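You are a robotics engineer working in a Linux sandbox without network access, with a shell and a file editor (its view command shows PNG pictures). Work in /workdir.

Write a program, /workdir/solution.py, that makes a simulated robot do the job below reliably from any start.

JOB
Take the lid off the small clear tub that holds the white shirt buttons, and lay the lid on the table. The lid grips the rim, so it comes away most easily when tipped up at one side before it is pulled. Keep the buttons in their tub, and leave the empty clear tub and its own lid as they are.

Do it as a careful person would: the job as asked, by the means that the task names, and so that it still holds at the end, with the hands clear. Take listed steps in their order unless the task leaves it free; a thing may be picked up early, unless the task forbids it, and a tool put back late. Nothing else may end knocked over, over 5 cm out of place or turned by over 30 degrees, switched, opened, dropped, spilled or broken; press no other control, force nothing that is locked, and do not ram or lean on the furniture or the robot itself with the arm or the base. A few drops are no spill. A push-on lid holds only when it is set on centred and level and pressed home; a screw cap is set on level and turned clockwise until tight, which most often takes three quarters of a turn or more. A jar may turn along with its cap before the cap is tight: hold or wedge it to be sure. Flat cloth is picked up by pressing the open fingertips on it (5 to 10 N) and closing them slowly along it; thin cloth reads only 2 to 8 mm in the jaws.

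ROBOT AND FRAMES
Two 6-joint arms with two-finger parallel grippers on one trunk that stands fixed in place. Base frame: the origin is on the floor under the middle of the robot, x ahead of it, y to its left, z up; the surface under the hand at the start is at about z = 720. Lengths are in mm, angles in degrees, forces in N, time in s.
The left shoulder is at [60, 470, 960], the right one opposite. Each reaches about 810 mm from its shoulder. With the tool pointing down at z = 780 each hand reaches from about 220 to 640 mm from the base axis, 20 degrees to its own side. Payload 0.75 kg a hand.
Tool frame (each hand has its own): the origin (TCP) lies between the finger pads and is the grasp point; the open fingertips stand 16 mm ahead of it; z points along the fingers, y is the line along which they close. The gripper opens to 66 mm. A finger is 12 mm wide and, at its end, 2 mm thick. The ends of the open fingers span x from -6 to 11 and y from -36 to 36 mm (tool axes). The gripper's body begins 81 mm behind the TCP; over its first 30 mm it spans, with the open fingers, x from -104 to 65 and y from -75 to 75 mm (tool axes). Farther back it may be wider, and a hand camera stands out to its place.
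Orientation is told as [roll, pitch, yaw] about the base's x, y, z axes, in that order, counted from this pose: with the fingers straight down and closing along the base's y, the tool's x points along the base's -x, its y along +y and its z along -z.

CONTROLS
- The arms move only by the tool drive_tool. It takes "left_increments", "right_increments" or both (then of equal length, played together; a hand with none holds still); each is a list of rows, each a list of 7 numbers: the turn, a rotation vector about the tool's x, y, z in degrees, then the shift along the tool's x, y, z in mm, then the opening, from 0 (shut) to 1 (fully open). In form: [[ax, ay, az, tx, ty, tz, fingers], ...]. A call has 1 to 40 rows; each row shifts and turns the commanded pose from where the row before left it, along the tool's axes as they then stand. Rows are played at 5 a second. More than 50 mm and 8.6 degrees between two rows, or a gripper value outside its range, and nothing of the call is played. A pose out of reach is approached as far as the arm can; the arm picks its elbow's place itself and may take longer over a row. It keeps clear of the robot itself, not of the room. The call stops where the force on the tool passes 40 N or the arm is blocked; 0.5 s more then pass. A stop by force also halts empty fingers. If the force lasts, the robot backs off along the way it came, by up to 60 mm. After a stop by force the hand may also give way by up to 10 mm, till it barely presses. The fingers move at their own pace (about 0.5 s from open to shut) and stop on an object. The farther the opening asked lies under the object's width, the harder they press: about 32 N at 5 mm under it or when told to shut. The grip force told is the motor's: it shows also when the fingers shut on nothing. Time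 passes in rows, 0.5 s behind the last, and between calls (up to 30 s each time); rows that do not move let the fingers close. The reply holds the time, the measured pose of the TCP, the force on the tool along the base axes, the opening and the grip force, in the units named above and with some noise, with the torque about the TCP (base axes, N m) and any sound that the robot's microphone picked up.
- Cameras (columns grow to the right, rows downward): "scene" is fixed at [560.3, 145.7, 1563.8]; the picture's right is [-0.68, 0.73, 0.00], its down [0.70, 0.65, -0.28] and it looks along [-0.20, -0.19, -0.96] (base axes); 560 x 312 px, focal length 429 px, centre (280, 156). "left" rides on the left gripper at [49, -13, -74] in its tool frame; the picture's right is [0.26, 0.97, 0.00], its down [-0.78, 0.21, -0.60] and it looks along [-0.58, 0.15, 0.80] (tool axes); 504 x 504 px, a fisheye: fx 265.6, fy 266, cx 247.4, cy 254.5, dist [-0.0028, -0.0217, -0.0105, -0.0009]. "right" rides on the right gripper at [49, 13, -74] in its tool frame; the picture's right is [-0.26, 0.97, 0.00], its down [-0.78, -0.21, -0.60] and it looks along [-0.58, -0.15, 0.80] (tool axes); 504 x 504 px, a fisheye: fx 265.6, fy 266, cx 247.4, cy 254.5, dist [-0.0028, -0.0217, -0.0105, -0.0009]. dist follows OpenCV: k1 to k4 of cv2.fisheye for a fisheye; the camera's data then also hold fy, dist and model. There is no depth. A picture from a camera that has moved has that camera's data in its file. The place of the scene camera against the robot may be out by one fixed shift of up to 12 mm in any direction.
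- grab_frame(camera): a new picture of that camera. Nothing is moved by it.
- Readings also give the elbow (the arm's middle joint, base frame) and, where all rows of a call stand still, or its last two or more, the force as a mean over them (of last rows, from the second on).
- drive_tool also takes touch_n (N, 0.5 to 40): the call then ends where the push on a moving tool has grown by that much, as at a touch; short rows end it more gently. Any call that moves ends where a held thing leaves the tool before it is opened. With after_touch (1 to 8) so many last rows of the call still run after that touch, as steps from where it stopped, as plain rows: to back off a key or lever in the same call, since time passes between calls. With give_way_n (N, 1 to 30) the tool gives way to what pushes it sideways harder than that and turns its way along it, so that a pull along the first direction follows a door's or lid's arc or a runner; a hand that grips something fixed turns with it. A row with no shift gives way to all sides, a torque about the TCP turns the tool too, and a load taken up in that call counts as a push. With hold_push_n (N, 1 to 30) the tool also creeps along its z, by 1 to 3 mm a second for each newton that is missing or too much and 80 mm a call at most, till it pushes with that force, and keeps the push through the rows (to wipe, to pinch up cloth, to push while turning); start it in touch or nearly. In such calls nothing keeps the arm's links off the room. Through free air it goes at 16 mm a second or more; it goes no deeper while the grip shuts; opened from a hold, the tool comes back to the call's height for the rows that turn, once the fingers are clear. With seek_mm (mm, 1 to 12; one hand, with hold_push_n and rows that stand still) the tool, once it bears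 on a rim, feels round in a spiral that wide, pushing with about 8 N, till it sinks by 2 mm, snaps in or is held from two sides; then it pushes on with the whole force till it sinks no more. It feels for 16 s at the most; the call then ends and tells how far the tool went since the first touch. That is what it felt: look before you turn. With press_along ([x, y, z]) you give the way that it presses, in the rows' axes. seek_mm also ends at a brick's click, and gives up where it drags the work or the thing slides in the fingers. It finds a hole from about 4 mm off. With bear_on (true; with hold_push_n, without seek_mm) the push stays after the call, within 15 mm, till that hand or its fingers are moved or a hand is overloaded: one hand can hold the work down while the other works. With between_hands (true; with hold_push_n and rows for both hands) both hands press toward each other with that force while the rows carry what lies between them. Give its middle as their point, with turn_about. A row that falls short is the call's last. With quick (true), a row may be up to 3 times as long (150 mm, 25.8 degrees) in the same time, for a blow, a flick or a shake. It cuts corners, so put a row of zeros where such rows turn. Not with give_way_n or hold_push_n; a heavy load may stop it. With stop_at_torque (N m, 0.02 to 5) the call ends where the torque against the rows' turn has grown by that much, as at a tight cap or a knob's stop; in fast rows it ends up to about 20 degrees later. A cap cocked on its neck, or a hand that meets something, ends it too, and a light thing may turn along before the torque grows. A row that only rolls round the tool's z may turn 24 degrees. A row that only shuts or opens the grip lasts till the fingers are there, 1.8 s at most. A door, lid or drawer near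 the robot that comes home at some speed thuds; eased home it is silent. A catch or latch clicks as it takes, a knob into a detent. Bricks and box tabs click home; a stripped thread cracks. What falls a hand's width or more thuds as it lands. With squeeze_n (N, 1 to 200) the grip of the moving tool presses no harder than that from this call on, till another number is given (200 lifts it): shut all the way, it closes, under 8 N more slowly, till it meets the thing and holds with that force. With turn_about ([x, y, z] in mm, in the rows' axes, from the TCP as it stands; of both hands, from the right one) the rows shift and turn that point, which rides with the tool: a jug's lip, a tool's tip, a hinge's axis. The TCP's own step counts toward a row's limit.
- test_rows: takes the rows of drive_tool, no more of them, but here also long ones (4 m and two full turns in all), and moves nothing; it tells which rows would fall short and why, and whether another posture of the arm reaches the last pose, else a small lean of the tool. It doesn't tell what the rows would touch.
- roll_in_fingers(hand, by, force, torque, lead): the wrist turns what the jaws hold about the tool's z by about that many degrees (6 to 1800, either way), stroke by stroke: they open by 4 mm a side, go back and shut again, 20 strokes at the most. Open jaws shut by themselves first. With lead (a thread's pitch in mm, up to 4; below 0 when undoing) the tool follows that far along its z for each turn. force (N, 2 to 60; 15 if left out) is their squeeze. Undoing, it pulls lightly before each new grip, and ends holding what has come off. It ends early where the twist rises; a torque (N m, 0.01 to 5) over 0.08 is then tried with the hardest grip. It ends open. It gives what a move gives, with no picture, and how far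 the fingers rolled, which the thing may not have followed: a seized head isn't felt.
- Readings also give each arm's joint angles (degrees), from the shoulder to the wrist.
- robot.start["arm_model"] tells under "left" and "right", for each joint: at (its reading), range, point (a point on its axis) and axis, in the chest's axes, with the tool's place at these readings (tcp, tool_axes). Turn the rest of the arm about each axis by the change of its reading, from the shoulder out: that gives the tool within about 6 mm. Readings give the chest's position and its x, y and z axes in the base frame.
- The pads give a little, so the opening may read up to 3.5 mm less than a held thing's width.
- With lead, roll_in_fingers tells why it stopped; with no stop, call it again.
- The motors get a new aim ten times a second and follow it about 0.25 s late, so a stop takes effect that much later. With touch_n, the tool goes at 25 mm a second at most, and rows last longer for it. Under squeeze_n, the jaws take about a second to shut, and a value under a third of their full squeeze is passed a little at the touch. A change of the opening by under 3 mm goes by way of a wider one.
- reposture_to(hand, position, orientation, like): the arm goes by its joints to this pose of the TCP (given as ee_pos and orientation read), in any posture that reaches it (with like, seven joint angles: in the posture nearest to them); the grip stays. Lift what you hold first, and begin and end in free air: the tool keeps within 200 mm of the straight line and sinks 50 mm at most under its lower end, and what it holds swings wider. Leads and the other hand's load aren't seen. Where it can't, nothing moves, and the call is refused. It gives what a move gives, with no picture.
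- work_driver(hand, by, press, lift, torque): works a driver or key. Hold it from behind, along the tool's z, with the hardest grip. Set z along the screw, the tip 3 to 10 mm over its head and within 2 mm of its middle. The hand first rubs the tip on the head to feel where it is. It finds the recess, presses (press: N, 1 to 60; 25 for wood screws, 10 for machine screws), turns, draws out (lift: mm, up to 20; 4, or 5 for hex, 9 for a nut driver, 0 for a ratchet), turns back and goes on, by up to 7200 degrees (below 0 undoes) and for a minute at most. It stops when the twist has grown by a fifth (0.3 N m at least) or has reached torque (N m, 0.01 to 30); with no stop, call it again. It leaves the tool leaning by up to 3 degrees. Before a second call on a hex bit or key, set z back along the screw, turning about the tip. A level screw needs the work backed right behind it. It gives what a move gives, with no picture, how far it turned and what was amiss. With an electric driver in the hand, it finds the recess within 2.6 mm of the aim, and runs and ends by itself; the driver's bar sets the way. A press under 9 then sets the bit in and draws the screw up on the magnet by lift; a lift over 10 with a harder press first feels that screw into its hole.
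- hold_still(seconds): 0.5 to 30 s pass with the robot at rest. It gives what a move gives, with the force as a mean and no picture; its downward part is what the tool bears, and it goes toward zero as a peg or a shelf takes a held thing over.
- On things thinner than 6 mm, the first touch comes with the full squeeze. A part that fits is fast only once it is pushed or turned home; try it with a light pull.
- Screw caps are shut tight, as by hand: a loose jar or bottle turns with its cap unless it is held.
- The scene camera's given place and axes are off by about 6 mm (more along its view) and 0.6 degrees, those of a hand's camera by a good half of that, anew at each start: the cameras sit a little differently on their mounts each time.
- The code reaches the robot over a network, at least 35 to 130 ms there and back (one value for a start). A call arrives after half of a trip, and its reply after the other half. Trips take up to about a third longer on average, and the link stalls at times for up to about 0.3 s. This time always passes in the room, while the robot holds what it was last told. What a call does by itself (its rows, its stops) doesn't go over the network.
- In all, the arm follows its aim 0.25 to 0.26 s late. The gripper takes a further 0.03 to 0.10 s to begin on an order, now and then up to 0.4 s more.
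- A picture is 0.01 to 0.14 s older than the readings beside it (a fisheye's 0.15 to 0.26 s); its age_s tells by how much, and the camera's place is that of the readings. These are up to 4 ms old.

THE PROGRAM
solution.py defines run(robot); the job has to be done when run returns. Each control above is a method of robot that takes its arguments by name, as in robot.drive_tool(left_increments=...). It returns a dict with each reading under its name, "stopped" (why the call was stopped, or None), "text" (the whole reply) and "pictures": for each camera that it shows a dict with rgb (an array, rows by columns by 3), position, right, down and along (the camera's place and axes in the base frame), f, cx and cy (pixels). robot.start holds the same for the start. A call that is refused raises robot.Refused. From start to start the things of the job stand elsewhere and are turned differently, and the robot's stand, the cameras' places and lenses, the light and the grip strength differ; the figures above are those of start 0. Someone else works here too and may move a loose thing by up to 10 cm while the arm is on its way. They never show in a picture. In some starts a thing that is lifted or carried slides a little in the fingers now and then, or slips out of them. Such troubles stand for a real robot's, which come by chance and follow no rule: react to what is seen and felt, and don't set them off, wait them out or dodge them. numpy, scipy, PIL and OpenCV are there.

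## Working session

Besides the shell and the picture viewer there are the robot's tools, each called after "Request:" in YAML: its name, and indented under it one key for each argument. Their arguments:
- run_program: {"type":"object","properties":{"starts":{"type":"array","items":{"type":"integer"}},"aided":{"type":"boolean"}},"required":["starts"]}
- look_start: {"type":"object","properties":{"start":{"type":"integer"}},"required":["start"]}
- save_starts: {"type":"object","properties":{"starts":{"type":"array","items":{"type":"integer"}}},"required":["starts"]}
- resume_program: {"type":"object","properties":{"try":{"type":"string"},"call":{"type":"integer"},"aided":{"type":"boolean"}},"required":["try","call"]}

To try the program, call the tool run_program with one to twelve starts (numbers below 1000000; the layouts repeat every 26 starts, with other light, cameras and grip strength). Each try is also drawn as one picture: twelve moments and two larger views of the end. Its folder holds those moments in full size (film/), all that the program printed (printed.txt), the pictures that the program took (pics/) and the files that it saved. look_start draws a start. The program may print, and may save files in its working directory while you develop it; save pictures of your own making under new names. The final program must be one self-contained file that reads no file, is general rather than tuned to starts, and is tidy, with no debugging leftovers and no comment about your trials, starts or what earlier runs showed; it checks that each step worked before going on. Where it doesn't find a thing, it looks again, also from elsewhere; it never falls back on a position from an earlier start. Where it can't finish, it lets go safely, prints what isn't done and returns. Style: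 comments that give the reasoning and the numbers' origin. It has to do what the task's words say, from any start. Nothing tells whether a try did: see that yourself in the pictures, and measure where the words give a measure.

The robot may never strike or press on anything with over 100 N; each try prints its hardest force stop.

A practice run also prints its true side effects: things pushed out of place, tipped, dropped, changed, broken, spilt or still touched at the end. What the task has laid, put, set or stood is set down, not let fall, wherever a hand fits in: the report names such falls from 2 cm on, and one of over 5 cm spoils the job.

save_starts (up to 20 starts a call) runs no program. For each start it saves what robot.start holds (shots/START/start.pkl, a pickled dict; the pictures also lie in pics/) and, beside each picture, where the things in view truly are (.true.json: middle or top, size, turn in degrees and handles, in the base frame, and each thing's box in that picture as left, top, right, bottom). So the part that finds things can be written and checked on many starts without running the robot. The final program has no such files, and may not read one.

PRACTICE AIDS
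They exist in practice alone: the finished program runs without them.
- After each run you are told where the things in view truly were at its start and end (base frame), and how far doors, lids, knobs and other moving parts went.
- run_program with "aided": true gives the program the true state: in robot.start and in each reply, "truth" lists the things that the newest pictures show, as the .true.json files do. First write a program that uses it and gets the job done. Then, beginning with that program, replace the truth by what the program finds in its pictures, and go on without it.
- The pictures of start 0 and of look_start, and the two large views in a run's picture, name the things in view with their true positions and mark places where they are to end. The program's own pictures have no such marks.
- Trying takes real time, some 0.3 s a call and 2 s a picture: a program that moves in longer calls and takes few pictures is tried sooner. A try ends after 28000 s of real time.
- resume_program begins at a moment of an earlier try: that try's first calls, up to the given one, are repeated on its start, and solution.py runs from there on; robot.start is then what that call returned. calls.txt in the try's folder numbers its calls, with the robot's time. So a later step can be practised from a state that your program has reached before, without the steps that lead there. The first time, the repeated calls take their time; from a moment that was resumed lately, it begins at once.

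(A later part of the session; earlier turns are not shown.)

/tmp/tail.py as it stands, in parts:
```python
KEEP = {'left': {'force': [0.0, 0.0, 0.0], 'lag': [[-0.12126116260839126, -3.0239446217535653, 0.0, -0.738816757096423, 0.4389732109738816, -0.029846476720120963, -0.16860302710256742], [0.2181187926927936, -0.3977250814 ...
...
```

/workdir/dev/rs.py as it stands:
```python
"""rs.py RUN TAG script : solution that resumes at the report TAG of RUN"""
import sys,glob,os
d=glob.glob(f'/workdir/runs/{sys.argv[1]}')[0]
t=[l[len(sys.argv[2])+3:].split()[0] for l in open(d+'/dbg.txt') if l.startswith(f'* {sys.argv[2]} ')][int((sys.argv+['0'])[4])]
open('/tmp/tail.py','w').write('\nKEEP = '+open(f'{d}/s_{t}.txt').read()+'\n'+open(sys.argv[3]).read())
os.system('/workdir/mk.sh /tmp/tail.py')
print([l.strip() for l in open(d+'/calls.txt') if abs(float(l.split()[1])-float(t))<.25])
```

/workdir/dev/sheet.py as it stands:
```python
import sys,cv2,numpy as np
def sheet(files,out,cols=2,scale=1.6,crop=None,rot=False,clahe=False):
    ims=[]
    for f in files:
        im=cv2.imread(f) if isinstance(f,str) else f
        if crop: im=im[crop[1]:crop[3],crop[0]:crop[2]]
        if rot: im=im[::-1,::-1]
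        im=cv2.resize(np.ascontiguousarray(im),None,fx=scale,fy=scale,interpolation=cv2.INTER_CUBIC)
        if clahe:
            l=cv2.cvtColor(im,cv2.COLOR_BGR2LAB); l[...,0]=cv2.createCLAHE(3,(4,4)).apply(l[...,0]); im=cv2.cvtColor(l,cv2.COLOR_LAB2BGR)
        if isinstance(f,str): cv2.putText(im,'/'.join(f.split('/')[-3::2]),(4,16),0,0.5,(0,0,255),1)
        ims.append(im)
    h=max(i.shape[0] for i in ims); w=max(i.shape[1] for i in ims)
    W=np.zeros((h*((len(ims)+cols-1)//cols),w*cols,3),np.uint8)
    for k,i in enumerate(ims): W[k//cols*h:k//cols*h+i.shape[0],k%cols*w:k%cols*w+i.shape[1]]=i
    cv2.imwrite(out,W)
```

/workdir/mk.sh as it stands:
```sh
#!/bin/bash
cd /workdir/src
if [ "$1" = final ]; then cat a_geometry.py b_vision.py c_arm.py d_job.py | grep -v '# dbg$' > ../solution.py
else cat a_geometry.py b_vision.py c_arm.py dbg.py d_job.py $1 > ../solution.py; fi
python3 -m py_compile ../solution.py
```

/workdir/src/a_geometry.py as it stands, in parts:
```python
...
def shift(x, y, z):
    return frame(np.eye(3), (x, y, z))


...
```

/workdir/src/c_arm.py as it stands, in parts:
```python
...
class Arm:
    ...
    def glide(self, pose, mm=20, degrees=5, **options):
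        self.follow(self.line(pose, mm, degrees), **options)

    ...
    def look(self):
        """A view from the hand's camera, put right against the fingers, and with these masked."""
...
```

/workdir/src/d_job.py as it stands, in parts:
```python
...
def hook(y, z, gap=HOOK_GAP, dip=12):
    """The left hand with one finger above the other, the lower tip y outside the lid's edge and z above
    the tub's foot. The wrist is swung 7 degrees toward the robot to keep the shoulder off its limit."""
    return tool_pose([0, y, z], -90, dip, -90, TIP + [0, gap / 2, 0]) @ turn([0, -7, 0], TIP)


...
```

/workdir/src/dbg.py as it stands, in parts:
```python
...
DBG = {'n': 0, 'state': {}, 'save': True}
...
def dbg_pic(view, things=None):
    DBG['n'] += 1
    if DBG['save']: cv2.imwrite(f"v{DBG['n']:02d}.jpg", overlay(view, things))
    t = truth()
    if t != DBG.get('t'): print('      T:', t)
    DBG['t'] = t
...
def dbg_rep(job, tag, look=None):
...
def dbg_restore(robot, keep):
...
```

```bash
cd /workdir && python3 dev/rise.py '050_*'; grep -v -E "^(given|keys)" runs/050_start185/dbg.txt | cut -c1-190 | head -48; grep -E "^\* (under|hooked)" runs/050_*/dbg.txt | cut -c6-100
```

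```text
050_start176 z0 17,18 rise 8,9 15,13 16,17 pop@12 16,11 F11,-11 jam -0.1 jam 0.5 pinch 2.2 laid 0.46 [11.7 -6.5 
     q 37 19 45 36 39 36 36 37 29 31 32 36 34
050_start177 z0 18,16 rise 7,6 18,9 20,9 pop@20 21,4 F11,-14 jam 0.3 jam 0.7 pinch 1.6 laid 0.38 [17.3 -3.9 
     q 42 22 53 35 38 46 39 32 34 35 44 46 32
050_start178 z0 16,17 rise 4,8 9,16 11,20 pop@20 10,16 F8,-14 jam 1.0 jam 0.3 pinch 2.2 laid 0.44 [-0.6 0.7 
     q 46 19 21 22 51 35 40 48 36 32 39 35 49 47 35
050_start179 z0 17,18 rise 6,6 14,11 16,13 pop@12 16,8 F14,-11 jam 0.6 jam 0.4 pinch 2.2 laid 0.48 [2.1 4.3 
     q 44 16 23 27 20 44 31 35 37 30 31 37 36 45 46 29
050_start180 z0 17,17 rise 5,5 12,10 14,13 pop@20 14,8 F14,-16 jam -0.3 jam 0.1 pinch 1.8 laid 0.42 [3.8 1.3 
     q 39 19 20 22 48 29 38 41 39 33 33 41 46 38 32
050_start181 z0 16,21 rise 11,6 12,13 12,20 pop@20 11,15 F12,-12 jam -0.8 jam 0.3 pinch 2.3 laid 0.42 [2.8 2.5 
     q 42 22 24 46 36 37 41 36 32 33 33 42 44 34
050_start182 z0 19,17 rise 4,5 9,13 10,16 pop@16 9,11 F9,-17 jam -0.3 jam 0.3 pinch 2.0 laid 0.29 [10.2 -6.5 
     q 40 20 45 32 39 32 33 34 34 36 41 46 31
050_start183 z0 15,15 rise 8,8 14,15 16,19 pop@20 16,13 F12,-15 jam 1.9 jam 1.2 pinch 1.5 laid 0.36 [19.6 -7.5 
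     q 40 24 45 34 35 41 40 36 35 38 42 39 29
050_start184 z0 18,18 rise 4,5 12,11 15,13 pop@16 15,8 F12,-14 jam 0.4 jam 0.1 pinch 2.6 laid 0.43 [-3.2 -6.9 
     q 42 31 22 19 23 49 32 38 44 38 39 33 38 36 36 33
050_start185 z0 15,17 rise 6,5 15,10 15,14 pop@16 17,8 F12,-14 jam 20.5 Setback: the tub came along with the lid jam -1.2 jam -0.2 pinch 1.8 laid 0.42 [6.5 -4. 
     q 33 22 21 25 16 37 33 39 27 29 39 35 34 38 42 41 32 25 29 30 38 35 34 42 42 36
050_start186 z0 16,17 rise 6,6 12,13 14,14 pop@20 15,9 F12,-12 jam -0.8 jam -0.5 pinch 2.4 laid 0.39 [-9.8 -4.8 
     q 39 15 16 13 41 34 37 34 35 37 35 35 43 45 32
050_start187 z0 18,17 rise 9,7 14,13 14,15 pop@12 15,9 F10,-9 jam 1.7 jam 1.4 pinch 2.2 laid 0.39 [-5. 9.1 
     q 46 18 45 36 41 43 38 34 41 40 52 49 33
mount [ 2.2 -1.3 -0.2  0.  -0.2 -0.3]
fit1 q0.33 (546.8 79.3 737.4; 3.7 1.3 -2.2) in lo (2.4 -31.6 42.0; 0.0 0.0 90.2) 
      T: 
fit2 q0.22 (560.4 63.9 773.6; 7.7 0.4 2.5) in lo (-2.0 -40.8 42.0; 0.0 0.0 3.7) 
fit3 q0.21 (571.5 99.6 754.9; -2.5 2.5 -92.4) in lo (14.4 -17.3 42.0; 0.0 0.0 89.8) 
fit4 q0.25 (568.2 114.5 762.8; -1.3 4.5 -91.0) in lo (-38.1 1.8 42.0; 0.0 0.0 2.1) 
fit5 q0.16 (577.9 115.4 762.8; -0.0 6.4 -93.8) in lo (-13.7 -23.0 42.0; 0.0 0.0 74.5) 
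fit6 q0.37 (539.6 67.9 743.0; 2.9 2.4 -2.3) in lo (2.1 -29.9 42.0; 0.0 0.0 91.0) 
mount [ 2.5 -2.1  2.3  0.3 -0.2 -0.2]
fit7 q0.33 (543.9 98.4 770.3; -1.2 -3.1 3.1) in lo (2.0 -30.2 42.0; 0.0 0.0 90.6) 
fit8 q0.39 (537.5 98.1 764.8; 0.3 -1.4 3.7) in lo (1.7 -30.5 42.0; 0.0 0.0 90.7) 
fit9 q0.27 (540.1 69.2 749.4; 0.1 2.2 -2.3) in lo (3.6 -29.6 42.0; 0.0 0.0 91.0) 
fit10 q0.29 (540.4 70.6 750.6; -0.1 2.0 -3.4) in lo (4.5 -29.9 42.0; 0.0 0.0 90.5) 
fit11 q0.39 (532.3 95.7 762.4; 0.1 -1.7 4.7) in lo (1.8 -30.7 42.0; 0.0 0.0 90.8) 
fit12 q0.35 (532.4 95.7 763.9; 0.3 -1.6 4.6) in lo (1.5 -30.3 42.0; 0.0 0.0 90.9) 
* touch 50.1 L [ 14.9  55.1  15.4 -18.9  55.4  15.5] F [ 2. -0. -2.] g 33.8 0.1 R [ -3.6 -54.4  17.4   1.6 -56.4  23.6] F [-6. -6.  0.] g 8.3 0.0
* 5N 52.1 L [ 15.2  54.   21.7 -19.   54.4  21.8] F [  3.   1. -10.] g 34.2 0.1 R [ -2.6 -49.8  22.4   2.6 -51.7  28.6] F [-3. -7. -9.] g 8.3 0.0
* 8N 54.1 L [ 17.   53.9  30.1 -17.2  54.5  30.2] F [  8.   5. -10.] g 34.2 0.7 R [ -0.5 -47.3  27.9   4.7 -49.3  34.1] F [ -1.  -9. -10.] g 8.3 0.1
* full 56.1 L [ 16.9  53.9  30.7 -17.3  54.5  30.9] F [-4. 14. -1.] g 34.2 0.1 R [ -0.5 -45.9  31.    4.5 -47.8  36.9] F [ -3. -14.  -1.] g 7.9 0.0
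gap 12 11.9
    >> heard: pop
gap 16 15.5
* pried 59.1 L [ 15.7  53.7  32.4 -18.5  54.7  32.4] F [ 4. 12. -2.] g 34.2 0.9 R [ -4.4 -44.4  25.4  10.6 -50.2  43.3] F [ -1. -14.  -2.] g 24.1 0.0
* off 68.2 L [ 16.7  84.1  33.7 -17.1  85.4  33.7] F [ 19.  -7. -13.] g 33.8 0.1 R [ -3.2 -65.7  24.8  12.1 -71.6  43. ] F [ 13.  13. -12.] g 24.5 0.0
fit13 q0.34 (535.0 97.0 767.4; 0.2 -1.9 3.3) in lo (0.7 -29.2 42.0; 0.0 0.0 89.4) lid (0.2 -0.9 38.9; -0.3 0.5 0.7)
fit14 q0.38 (532.7 95.3 764.5; 0.9 -1.1 5.4) in lo (1.3 -30.1 42.0; 0.0 0.0 90.5) lid (-0.5 -0.2 38.8; -0.8 -0.1 1.3)
* nudged 81.7 L [ 16.5  84.6  37.  -17.2  85.9  37. ] F [10. -4. -8.] g 33.8 0.1 R [ -4.4 -54.3  33.4   3.2 -57.1  42.5] F [-13. -14.   9.] g 12.2 0.4
* blocked 85.4 L [ 16.7  84.7  37.8 -17.   85.9  37.7] F [ 8. -2. -7.] g 33.8 0.0 R [ -3.6 -67.6  34.3   3.9 -70.5  43.4] F [-9. -7.  4.] g 12.2 0.0
fit15 q0.42 (535.2 65.4 742.5; 2.8 2.2 -4.3) in lo (1.8 -29.5 42.0; 0.0 0.0 89.0) lid (-0.5 1.4 41.3; -0.9 0.3 0.9)
fit16 q0.41 (535.6 62.3 748.0; 2.0 1.3 -3.9) in lo (2.9 -28.5 42.0; 0.0 0.0 89.3) lid (-1.3 4.4 41.2; -0.1 0.8 -0.6)
* under 102.9 L [ 4.1 51.9 26.9  4.2 45.6 56.1] F [-14.   5.   9.] g 29.9 0.1 R [ -2.1 -65.9  37.6   5.4 -68.9  46.7] F [-1. -1.  0.] g 12.2 0.0
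* hooked 106.9 L [ 2.7 52.6 56.   2.8 46.4 85.2] F [ 18.  -5. -14.] g 29.9 0.3 R [ -1.9 -65.9  37.7   5.7 -68.8  46.8] F [-2. -2. -0.] g 12.2 0.1
* slid 109.5 L [12.1 41.3 62.5 12.5 36.5 92. ] F [-15.  15.   9.] g 29.9 0.0 R [  6.3 -75.2  37.5  13.6 -78.2  46.3] F [ 5. -3. -2.] g 11.9 0.1
jam 20.5
* unh 114.0 L [ 6.2 52.3 50.5  6.5 26.5 66.3] F [-20.  13.   3.] g 30.2 0.5 R [  1.1 -70.2  36.8   8.7 -73.3  46. ] F [ 2. -1.  0.] g 12.2 0.0
* unh 115.0 L [ 4.2 55.3 48.2  4.4 29.9 64. ] F [ 22. -12.  -7.] g 29.9 0.1 R [ -0.8 -67.7  36.6   6.7 -70.7  45.7] F [ 1.  0. -1.] g 12.2 0.1
* unh 117.3 L [ 4.8 78.3 48.9  4.9 52.9 64.7] F [ 22. -12.  -7.] g 29.9 0.0 R [ -1.2 -67.3  36.7   6.4 -70.3  45.8] F [ 2.  1. -1.] g 12.2 0.0
Setback: the tub came along with the lid
fit17 q0.32 (543.7 70.5 743.7; 1.6 1.9 1.5) in lo (-15.8 33.1 42.0; 0.0 0.0 -85.6) lid (-5.0 0.4 36.8; -0.1 0.0 0.6)
fit18 q0.25 (562.9 125.5 776.4; 1.5 11.4 -88.8) in lo (-12.7 32.5 42.0; 0.0 0.0 -89.3) lid (0.0 0.6 36.9; 1.3 1.6 -2.4)
fit19 q0.29 (534.7 53.6 743.6; 2.6 2.5 0.9) in lo (-15.0 32.3 42.0; 0.0 0.0 -85.9) lid (-4.7 -0.1 35.6; -1.0 0.0 0.3)
fit20 q0.30 (532.0 86.9 771.2; 0.7 -1.8 5.1) in lo (-14.6 32.2 42.0; 0.0 0.0 -86.0) lid (-5.4 0.4 38.0; -2.1 -3.3 0.6)
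fit21 q0.38 (531.3 87.6 766.3; 0.3 -0.9 5.3) in lo (-15.0 32.0 42.0; 0.0 0.0 -85.7) lid (-5.8 0.6 39.5; -0.2 -4.4 1.5)
fit22 q0.35 (531.9 87.0 766.2; 0.1 -0.8 5.0) in lo (-14.5 33.8 42.0; 0.0 0.0 -87.6) lid (-6.4 0.6 39.8; -0.2 -4.6 1.5)
fit23 q0.34 (528.5 82.9 762.8; 0.1 -0.8 6.9) in lo (-13.3 33.8 42.0; 0.0 0.0 -87.2) lid (-6.3 -0.3 39.8; -0.1 -3.7 2.1)
* nudged 167.8 L [ 41.2 108.6  29.3 -24.7 107.8  29. ] F [-4. -0.  4.] g 65.9 0.1 R [ -3.8 -54.6  34.4   3.7 -57.4  43.5] F [-13. -13.   9.] g 12.2 0.1
* blocked 171.4 L [ 41.1 108.6  29.  -24.8 107.9  28.7] F [-3.  1.  3.] g 65.9 0.1 R [ -2.5 -66.3  36.8   5.  -69.3  45.9] F [-0.  0. -0.] g 12.2 0.0
fit24 q0.42 (533.0 56.2 746.9; 2.1 1.3 -3.0) in lo (-13.2 32.1 42.0; 0.0 0.0 -88.9) lid (-6.2 2.4 41.2; 0.6 -2.4 1.5)
050_start176/dbg.txt:* under 98.5 L [ 5.6 51.9 28.7  5.6 45.7 58.1] F [-16.   9.   8.] g 30.0 0
050_start176/dbg.txt:* hooked 102.3 L [ 3.2 50.9 54.4  3.5 44.7 83.7] F [ 14.  -4. -12.] g 30.0
050_start177/dbg.txt:* under 98.3 L [ 4.8 52.  28.5  4.8 45.7 57.9] F [-12.   5.   7.] g 30.1 0
050_start177/dbg.txt:* hooked 102.1 L [ 3.1 52.4 53.1  3.4 46.1 82.5] F [ 18.  -6. -13.] g 30.1
050_start178/dbg.txt:* under 104.9 L [ 4.5 52.  25.9  4.6 45.9 55.1] F [-18.   9.  10.] g 29.9 
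050_start178/dbg.txt:* hooked 109.0 L [ 3.5 50.5 56.   3.6 44.4 85.2] F [ 20.  -7. -13.] g 29.9
050_start179/dbg.txt:* under 105.0 L [ 4.6 51.4 30.   4.5 45.2 59.3] F [-15.   6.   8.] g 30.0 
050_start179/dbg.txt:* hooked 108.7 L [ 5.9 49.9 57.7  5.8 43.8 87.1] F [ 18.  -4. -13.] g 30.0
050_start180/dbg.txt:* under 101.0 L [ 4.3 52.  27.8  4.3 45.9 57.2] F [-16.   7.   8.] g 30.0 
050_start180/dbg.txt:* hooked 104.8 L [ 3.1 50.6 57.3  3.1 44.6 86.7] F [ 14.  -3. -11.] g 30.0
050_start181/dbg.txt:* under 99.6 L [ 6.8 52.6 28.2  6.8 46.2 57.5] F [-16.   4.   8.] g 30.0 0
050_start181/dbg.txt:* hooked 103.4 L [ 6.2 50.6 58.5  6.1 44.1 87.8] F [ 17.  -5. -12.] g 30.0
050_start182/dbg.txt:* under 101.0 L [ 4.9 51.9 27.5  4.9 45.7 57. ] F [-16.   7.   8.] g 30.1 
050_start182/dbg.txt:* hooked 104.8 L [ 1.1 51.9 54.5  1.2 45.6 84. ] F [ 17.  -4. -11.] g 30.1
050_start183/dbg.txt:* under 98.8 L [ 5.6 52.7 26.8  5.8 46.4 56.2] F [-17.   7.   8.] g 30.0 0
050_start183/dbg.txt:* hooked 102.8 L [ 5.4 53.7 55.3  5.5 47.3 84.6] F [ 18.  -4. -11.] g 30.0
050_start184/dbg.txt:* under 106.4 L [ 8.4 52.  31.   7.9 45.9 60.4] F [-18.   8.   8.] g 30.0 
050_start184/dbg.txt:* hooked 110.1 L [ 5.7 51.  55.2  5.6 44.9 84.6] F [ 21.  -7. -13.] g 30.0
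050_start185/dbg.txt:* under 102.9 L [ 4.1 51.9 26.9  4.2 45.6 56.1] F [-14.   5.   9.] g 29.9 
050_start185/dbg.txt:* hooked 106.9 L [ 2.7 52.6 56.   2.8 46.4 85.2] F [ 18.  -5. -14.] g 29.9
050_start185/dbg.txt:* under 187.8 L [ 4.9 51.6 29.   5.  45.5 58.3] F [-15.   6.   8.] g 29.9 
050_start185/dbg.txt:* hooked 191.6 L [ 3.  51.7 54.9  3.1 45.4 84.1] F [ 17.  -7. -12.] g 29.9
050_start186/dbg.txt:* under 98.5 L [ 4.4 51.7 26.1  4.3 45.3 55.5] F [-16.   7.   8.] g 30.1 0
050_start186/dbg.txt:* hooked 102.5 L [ 2.4 48.4 54.6  2.4 42.  84. ] F [ 18.  -4. -13.] g 30.1
050_start187/dbg.txt:* under 97.8 L [ 5.  52.8 28.1  5.1 46.6 57.3] F [-15.   8.   9.] g 29.9 0
050_start187/dbg.txt:* hooked 101.6 L [ 2.9 51.8 57.   3.1 45.5 86.2] F [ 21.  -7. -13.] g 29.9
```

```bash
cd /workdir && cat > dev/h1.py <<'EOF'
def run(robot):
    job = dbg_restore(robot, KEEP)
    left, right = job.left, job.right
    edge = job.edge(left)
    def rep(tag):
        dbg_rep(job, tag); dbg_pic(left.look())
    rep('under'); dbg_pic(right.look())
    left.glide(shift(0, 0, (edge @ hook(-7, 57) - left.pose)[2, 3]) @ left.pose, mm=2, learn=False)
    rep('hooked'); dbg_pic(right.look())
    for z in (61, 65, 69, 73):
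        left.glide(shift(0, 0, (edge @ hook(-7, z) - left.pose)[2, 3]) @ left.pose, mm=2, learn=False)
        rep(f'z{z}')
EOF
python3 dev/rs.py 050_start185 under dev/h1.py
```

```text
['58 102.9 s drive_tool']
```

Request:
resume_program:
  try: "050_start185"
  call: 58
  aided: true

```text
start 185: the program ran to its end; ended at 113 s after 13 calls; force stops 0; side effects: shirt button tub/cap is still touched; picture: runs/051_start185/film.png
truly, at the start (base frame, mm): shirt button tub middle [560.0, 79.0, 782.0], turned 0.0 degrees; white table top [570.0, 165.0, 720.0], turned -90.0 degrees; shirt button tub lid middle [560.0, 79.0, 801.0], turned 0.0 degrees; 15 mm domed button middle [485.0, 411.0, 727.0], turned -26.0 degrees; 15 mm domed button middle [499.0, 413.0, 729.0], turned 84.0 degrees; mixed button tub middle [543.0, 433.0, 745.0], turned -93.0 degrees; 12.5 mm domed button middle [493.0, 452.0, 727.0], turned 167.0 degrees; mixed button tub lid middle [547.0, 437.0, 723.0], turned -93.0 degrees; sorting tub lid middle [590.0, 80.0, 758.0], turned -90.0 degrees; sorting tub middle [590.0, 80.0, 740.0], turned -90.0 degrees; 12.5 mm button middle [471.0, 516.0, 722.0], turned -70.0 degrees; scale tare button middle [528.0, -319.0, 739.0], slid to -0.0 (shut 0.0, open 2.0); 12.5 mm button middle [492.0, 538.0, 722.0], turned -90.0 degrees; 12.5 mm button middle [466.0, 557.0, 722.0], turned -50.0 degrees; scale middle [611.0, -260.0, 729.0], turned -87.0 degrees
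truly, at the end (base frame, mm): shirt button tub middle [560.0, 75.0, 782.0], turned 2.0 degrees; white table top [570.0, 165.0, 720.0], turned -90.0 degrees; 11 mm shirt button middle [573.0, 54.0, 766.0], turned 41.0 degrees; shirt button tub lid middle [561.0, 70.0, 817.0], turned 0.0 degrees; 11 mm shirt button middle [558.0, 58.0, 766.0], turned 75.0 degrees; 11 mm shirt button middle [546.0, 58.0, 766.0], turned -3.0 degrees; 11 mm shirt button middle [561.0, 73.0, 766.0], turned 60.0 degrees; 11 mm shirt button middle [574.0, 73.0, 766.0], turned 42.0 degrees; 11 mm shirt button middle [548.0, 77.0, 766.0], turned -6.0 degrees; 11 mm shirt button middle [548.0, 92.0, 766.0], turned -2.0 degrees; 11 mm shirt button middle [562.0, 90.0, 766.0], turned 52.0 degrees; sorting tub lid middle [589.0, 80.0, 758.0], turned -89.0 degrees; 11 mm shirt button middle [576.0, 87.0, 766.0], turned 80.0 degrees; sorting tub middle [589.0, 80.0, 740.0], turned -90.0 degrees; scale middle [611.0, -260.0, 729.0], turned -87.0 degrees; mixed button tub middle [543.0, 433.0, 745.0], turned -93.0 degrees
truly, parts that move: scale tare button slides from 0 (shut) to 2 (open) mm: -0 at the start, -0 to -0 on the way, -0 at the end
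```

```bash
cd /workdir && grep -v -E "^(given|keys)" runs/051_start185/dbg.txt | cut -c1-190; ls runs/051_start185/v*; cat dev/vs.py; python3 dev/vs.py '051_*' '1:9'
```

```text
* under 102.9 L [ 4.  51.9 26.8  4.1 45.7 56. ] F [-14.   6.   8.] g 29.9 0.1 R [ -2.1 -65.7  37.8   5.5 -68.7  46.9] F [-1. -2.  0.] g 12.2 0.0
      T: tub 560 73 782 y0 t0 | lid 560 73 802 y1 t0 | S 589 80 740 y-90 t0 | S lid 589 80 758 y-89 t0
* hooked 107.1 L [ 2.4 52.8 55.7  2.5 46.5 85. ] F [ 17.  -5. -12.] g 29.9 0.6 R [ -1.8 -65.7  37.9   5.7 -68.6  47. ] F [-1. -1. -0.] g 12.2 0.0
      T: tub 561 75 790 y2 t10 | lid 562 72 810 y0 t10 | S 589 80 740 y-90 t0 | S lid 589 80 758 y-89 t0
* z61 108.7 L [ 2.2 52.6 59.1  2.2 46.3 88.4] F [ 16.  -5. -12.] g 29.9 0.0 R [ -1.8 -65.7  38.    5.7 -68.6  47.1] F [-1. -2. -1.] g 12.2 0.0
      T: tub 561 75 790 y2 t11 | lid 562 71 812 y1 t12 | S 589 80 740 y-90 t0 | S lid 589 80 758 y-89 t0
* z65 110.1 L [ 2.2 52.6 63.2  2.2 46.4 92.5] F [ 16.  -5. -13.] g 29.9 0.0 R [ -1.8 -65.7  38.    5.7 -68.6  47.1] F [-0. -0. -0.] g 12.2 0.0
      T: tub 561 75 782 y2 t0 | lid 562 71 813 y0 t14 | S 589 80 740 y-90 t0 | S lid 589 80 758 y-89 t0
* z69 111.6 L [ 1.3 53.  67.1  1.3 46.8 96.4] F [ 16.  -6. -12.] g 29.9 0.0 R [ -1.8 -65.6  38.    5.7 -68.5  47.1] F [-2. -0.  0.] g 12.2 0.0
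      T: tub 560 75 782 y2 t0 | lid 561 71 815 y0 t16 | S 589 80 740 y-90 t0 | S lid 589 80 758 y-89 t0
* z73 113.0 L [  0.1  53.4  71.1   0.2  47.1 100.3] F [ 17.  -5. -12.] g 29.9 0.1 R [ -1.8 -65.6  38.1   5.7 -68.5  47.2] F [-1. -0. -0.] g 12.2 0.1
      T: tub 560 75 782 y2 t0 | lid 561 70 817 y0 t18 | S 589 80 740 y-90 t0 | S lid 589 80 758 y-89 t0
runs/051_start185/v01.jpg
runs/051_start185/v02.jpg
runs/051_start185/v03.jpg
runs/051_start185/v04.jpg
runs/051_start185/v05.jpg
runs/051_start185/v06.jpg
runs/051_start185/v07.jpg
runs/051_start185/v08.jpg
import sys,glob; sys.path.insert(0,'/workdir/dev')
from sheet import *
ims=[]
for d in sorted(glob.glob('/workdir/runs/'+sys.argv[1])):
  for n in eval('np.r_['+sys.argv[2]+']'):
    im=cv2.imread(f'{d}/v{n:02d}.jpg')
    if im is None: continue
    im=im[100:760,170:830].copy() if im.shape[0]>900 else cv2.resize(im,(660,368))
    cv2.putText(im,f'{d.split("/")[-1]} v{n}',(4,24),0,.9,(0,0,255),2); ims.append(im)
sheet(ims,'/workdir/pics/a.png',cols=3 if len(ims)<=6 else 4,scale=.75 if len(ims)<=6 else .58)
```

View /workdir/pics/a.png

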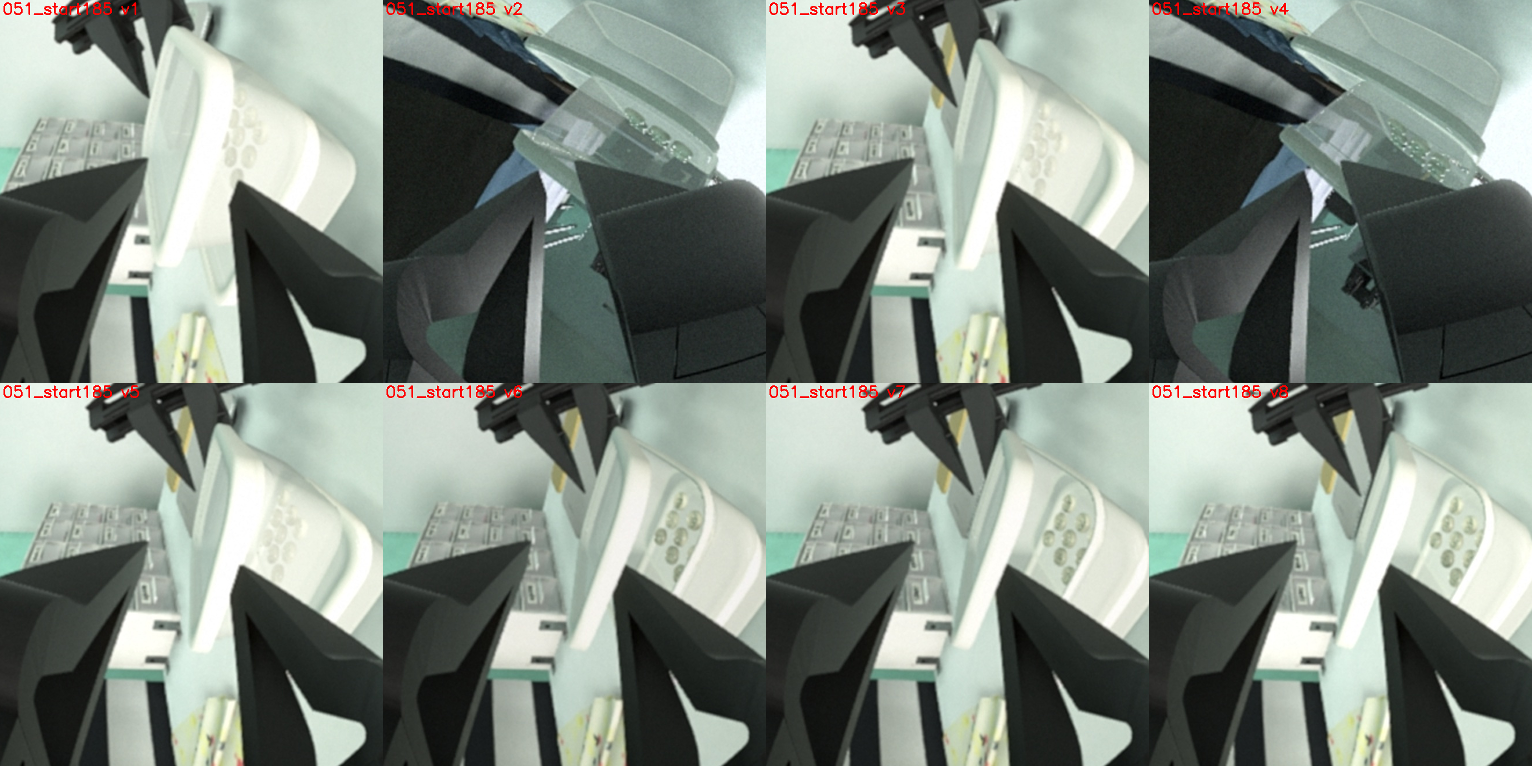

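```bash
cd /workdir && cat > dev/h2.py <<'EOF'
class Stop(Exception): pass
_rep = dbg_rep
def dbg_rep(job, tag, look=None):
    _rep(job, tag)
    if tag != 'under': return
    left = job.left; edge = job.edge(left)
    for z in (57, 61, 65, 69, 73, 77, 81):
        left.glide(shift(0, 0, (edge @ hook(-7, z) - left.pose)[2, 3]) @ left.pose, mm=2, learn=False)
        _rep(job, f'z{z}'); DBG['t'] = None; dbg_pic(left.look())
    raise Stop
_run = run
def run(robot):
    try: _run(robot)
    except Stop: pass
EOF
./mk.sh ../dev/h2.py
```

```text
(no output)
```

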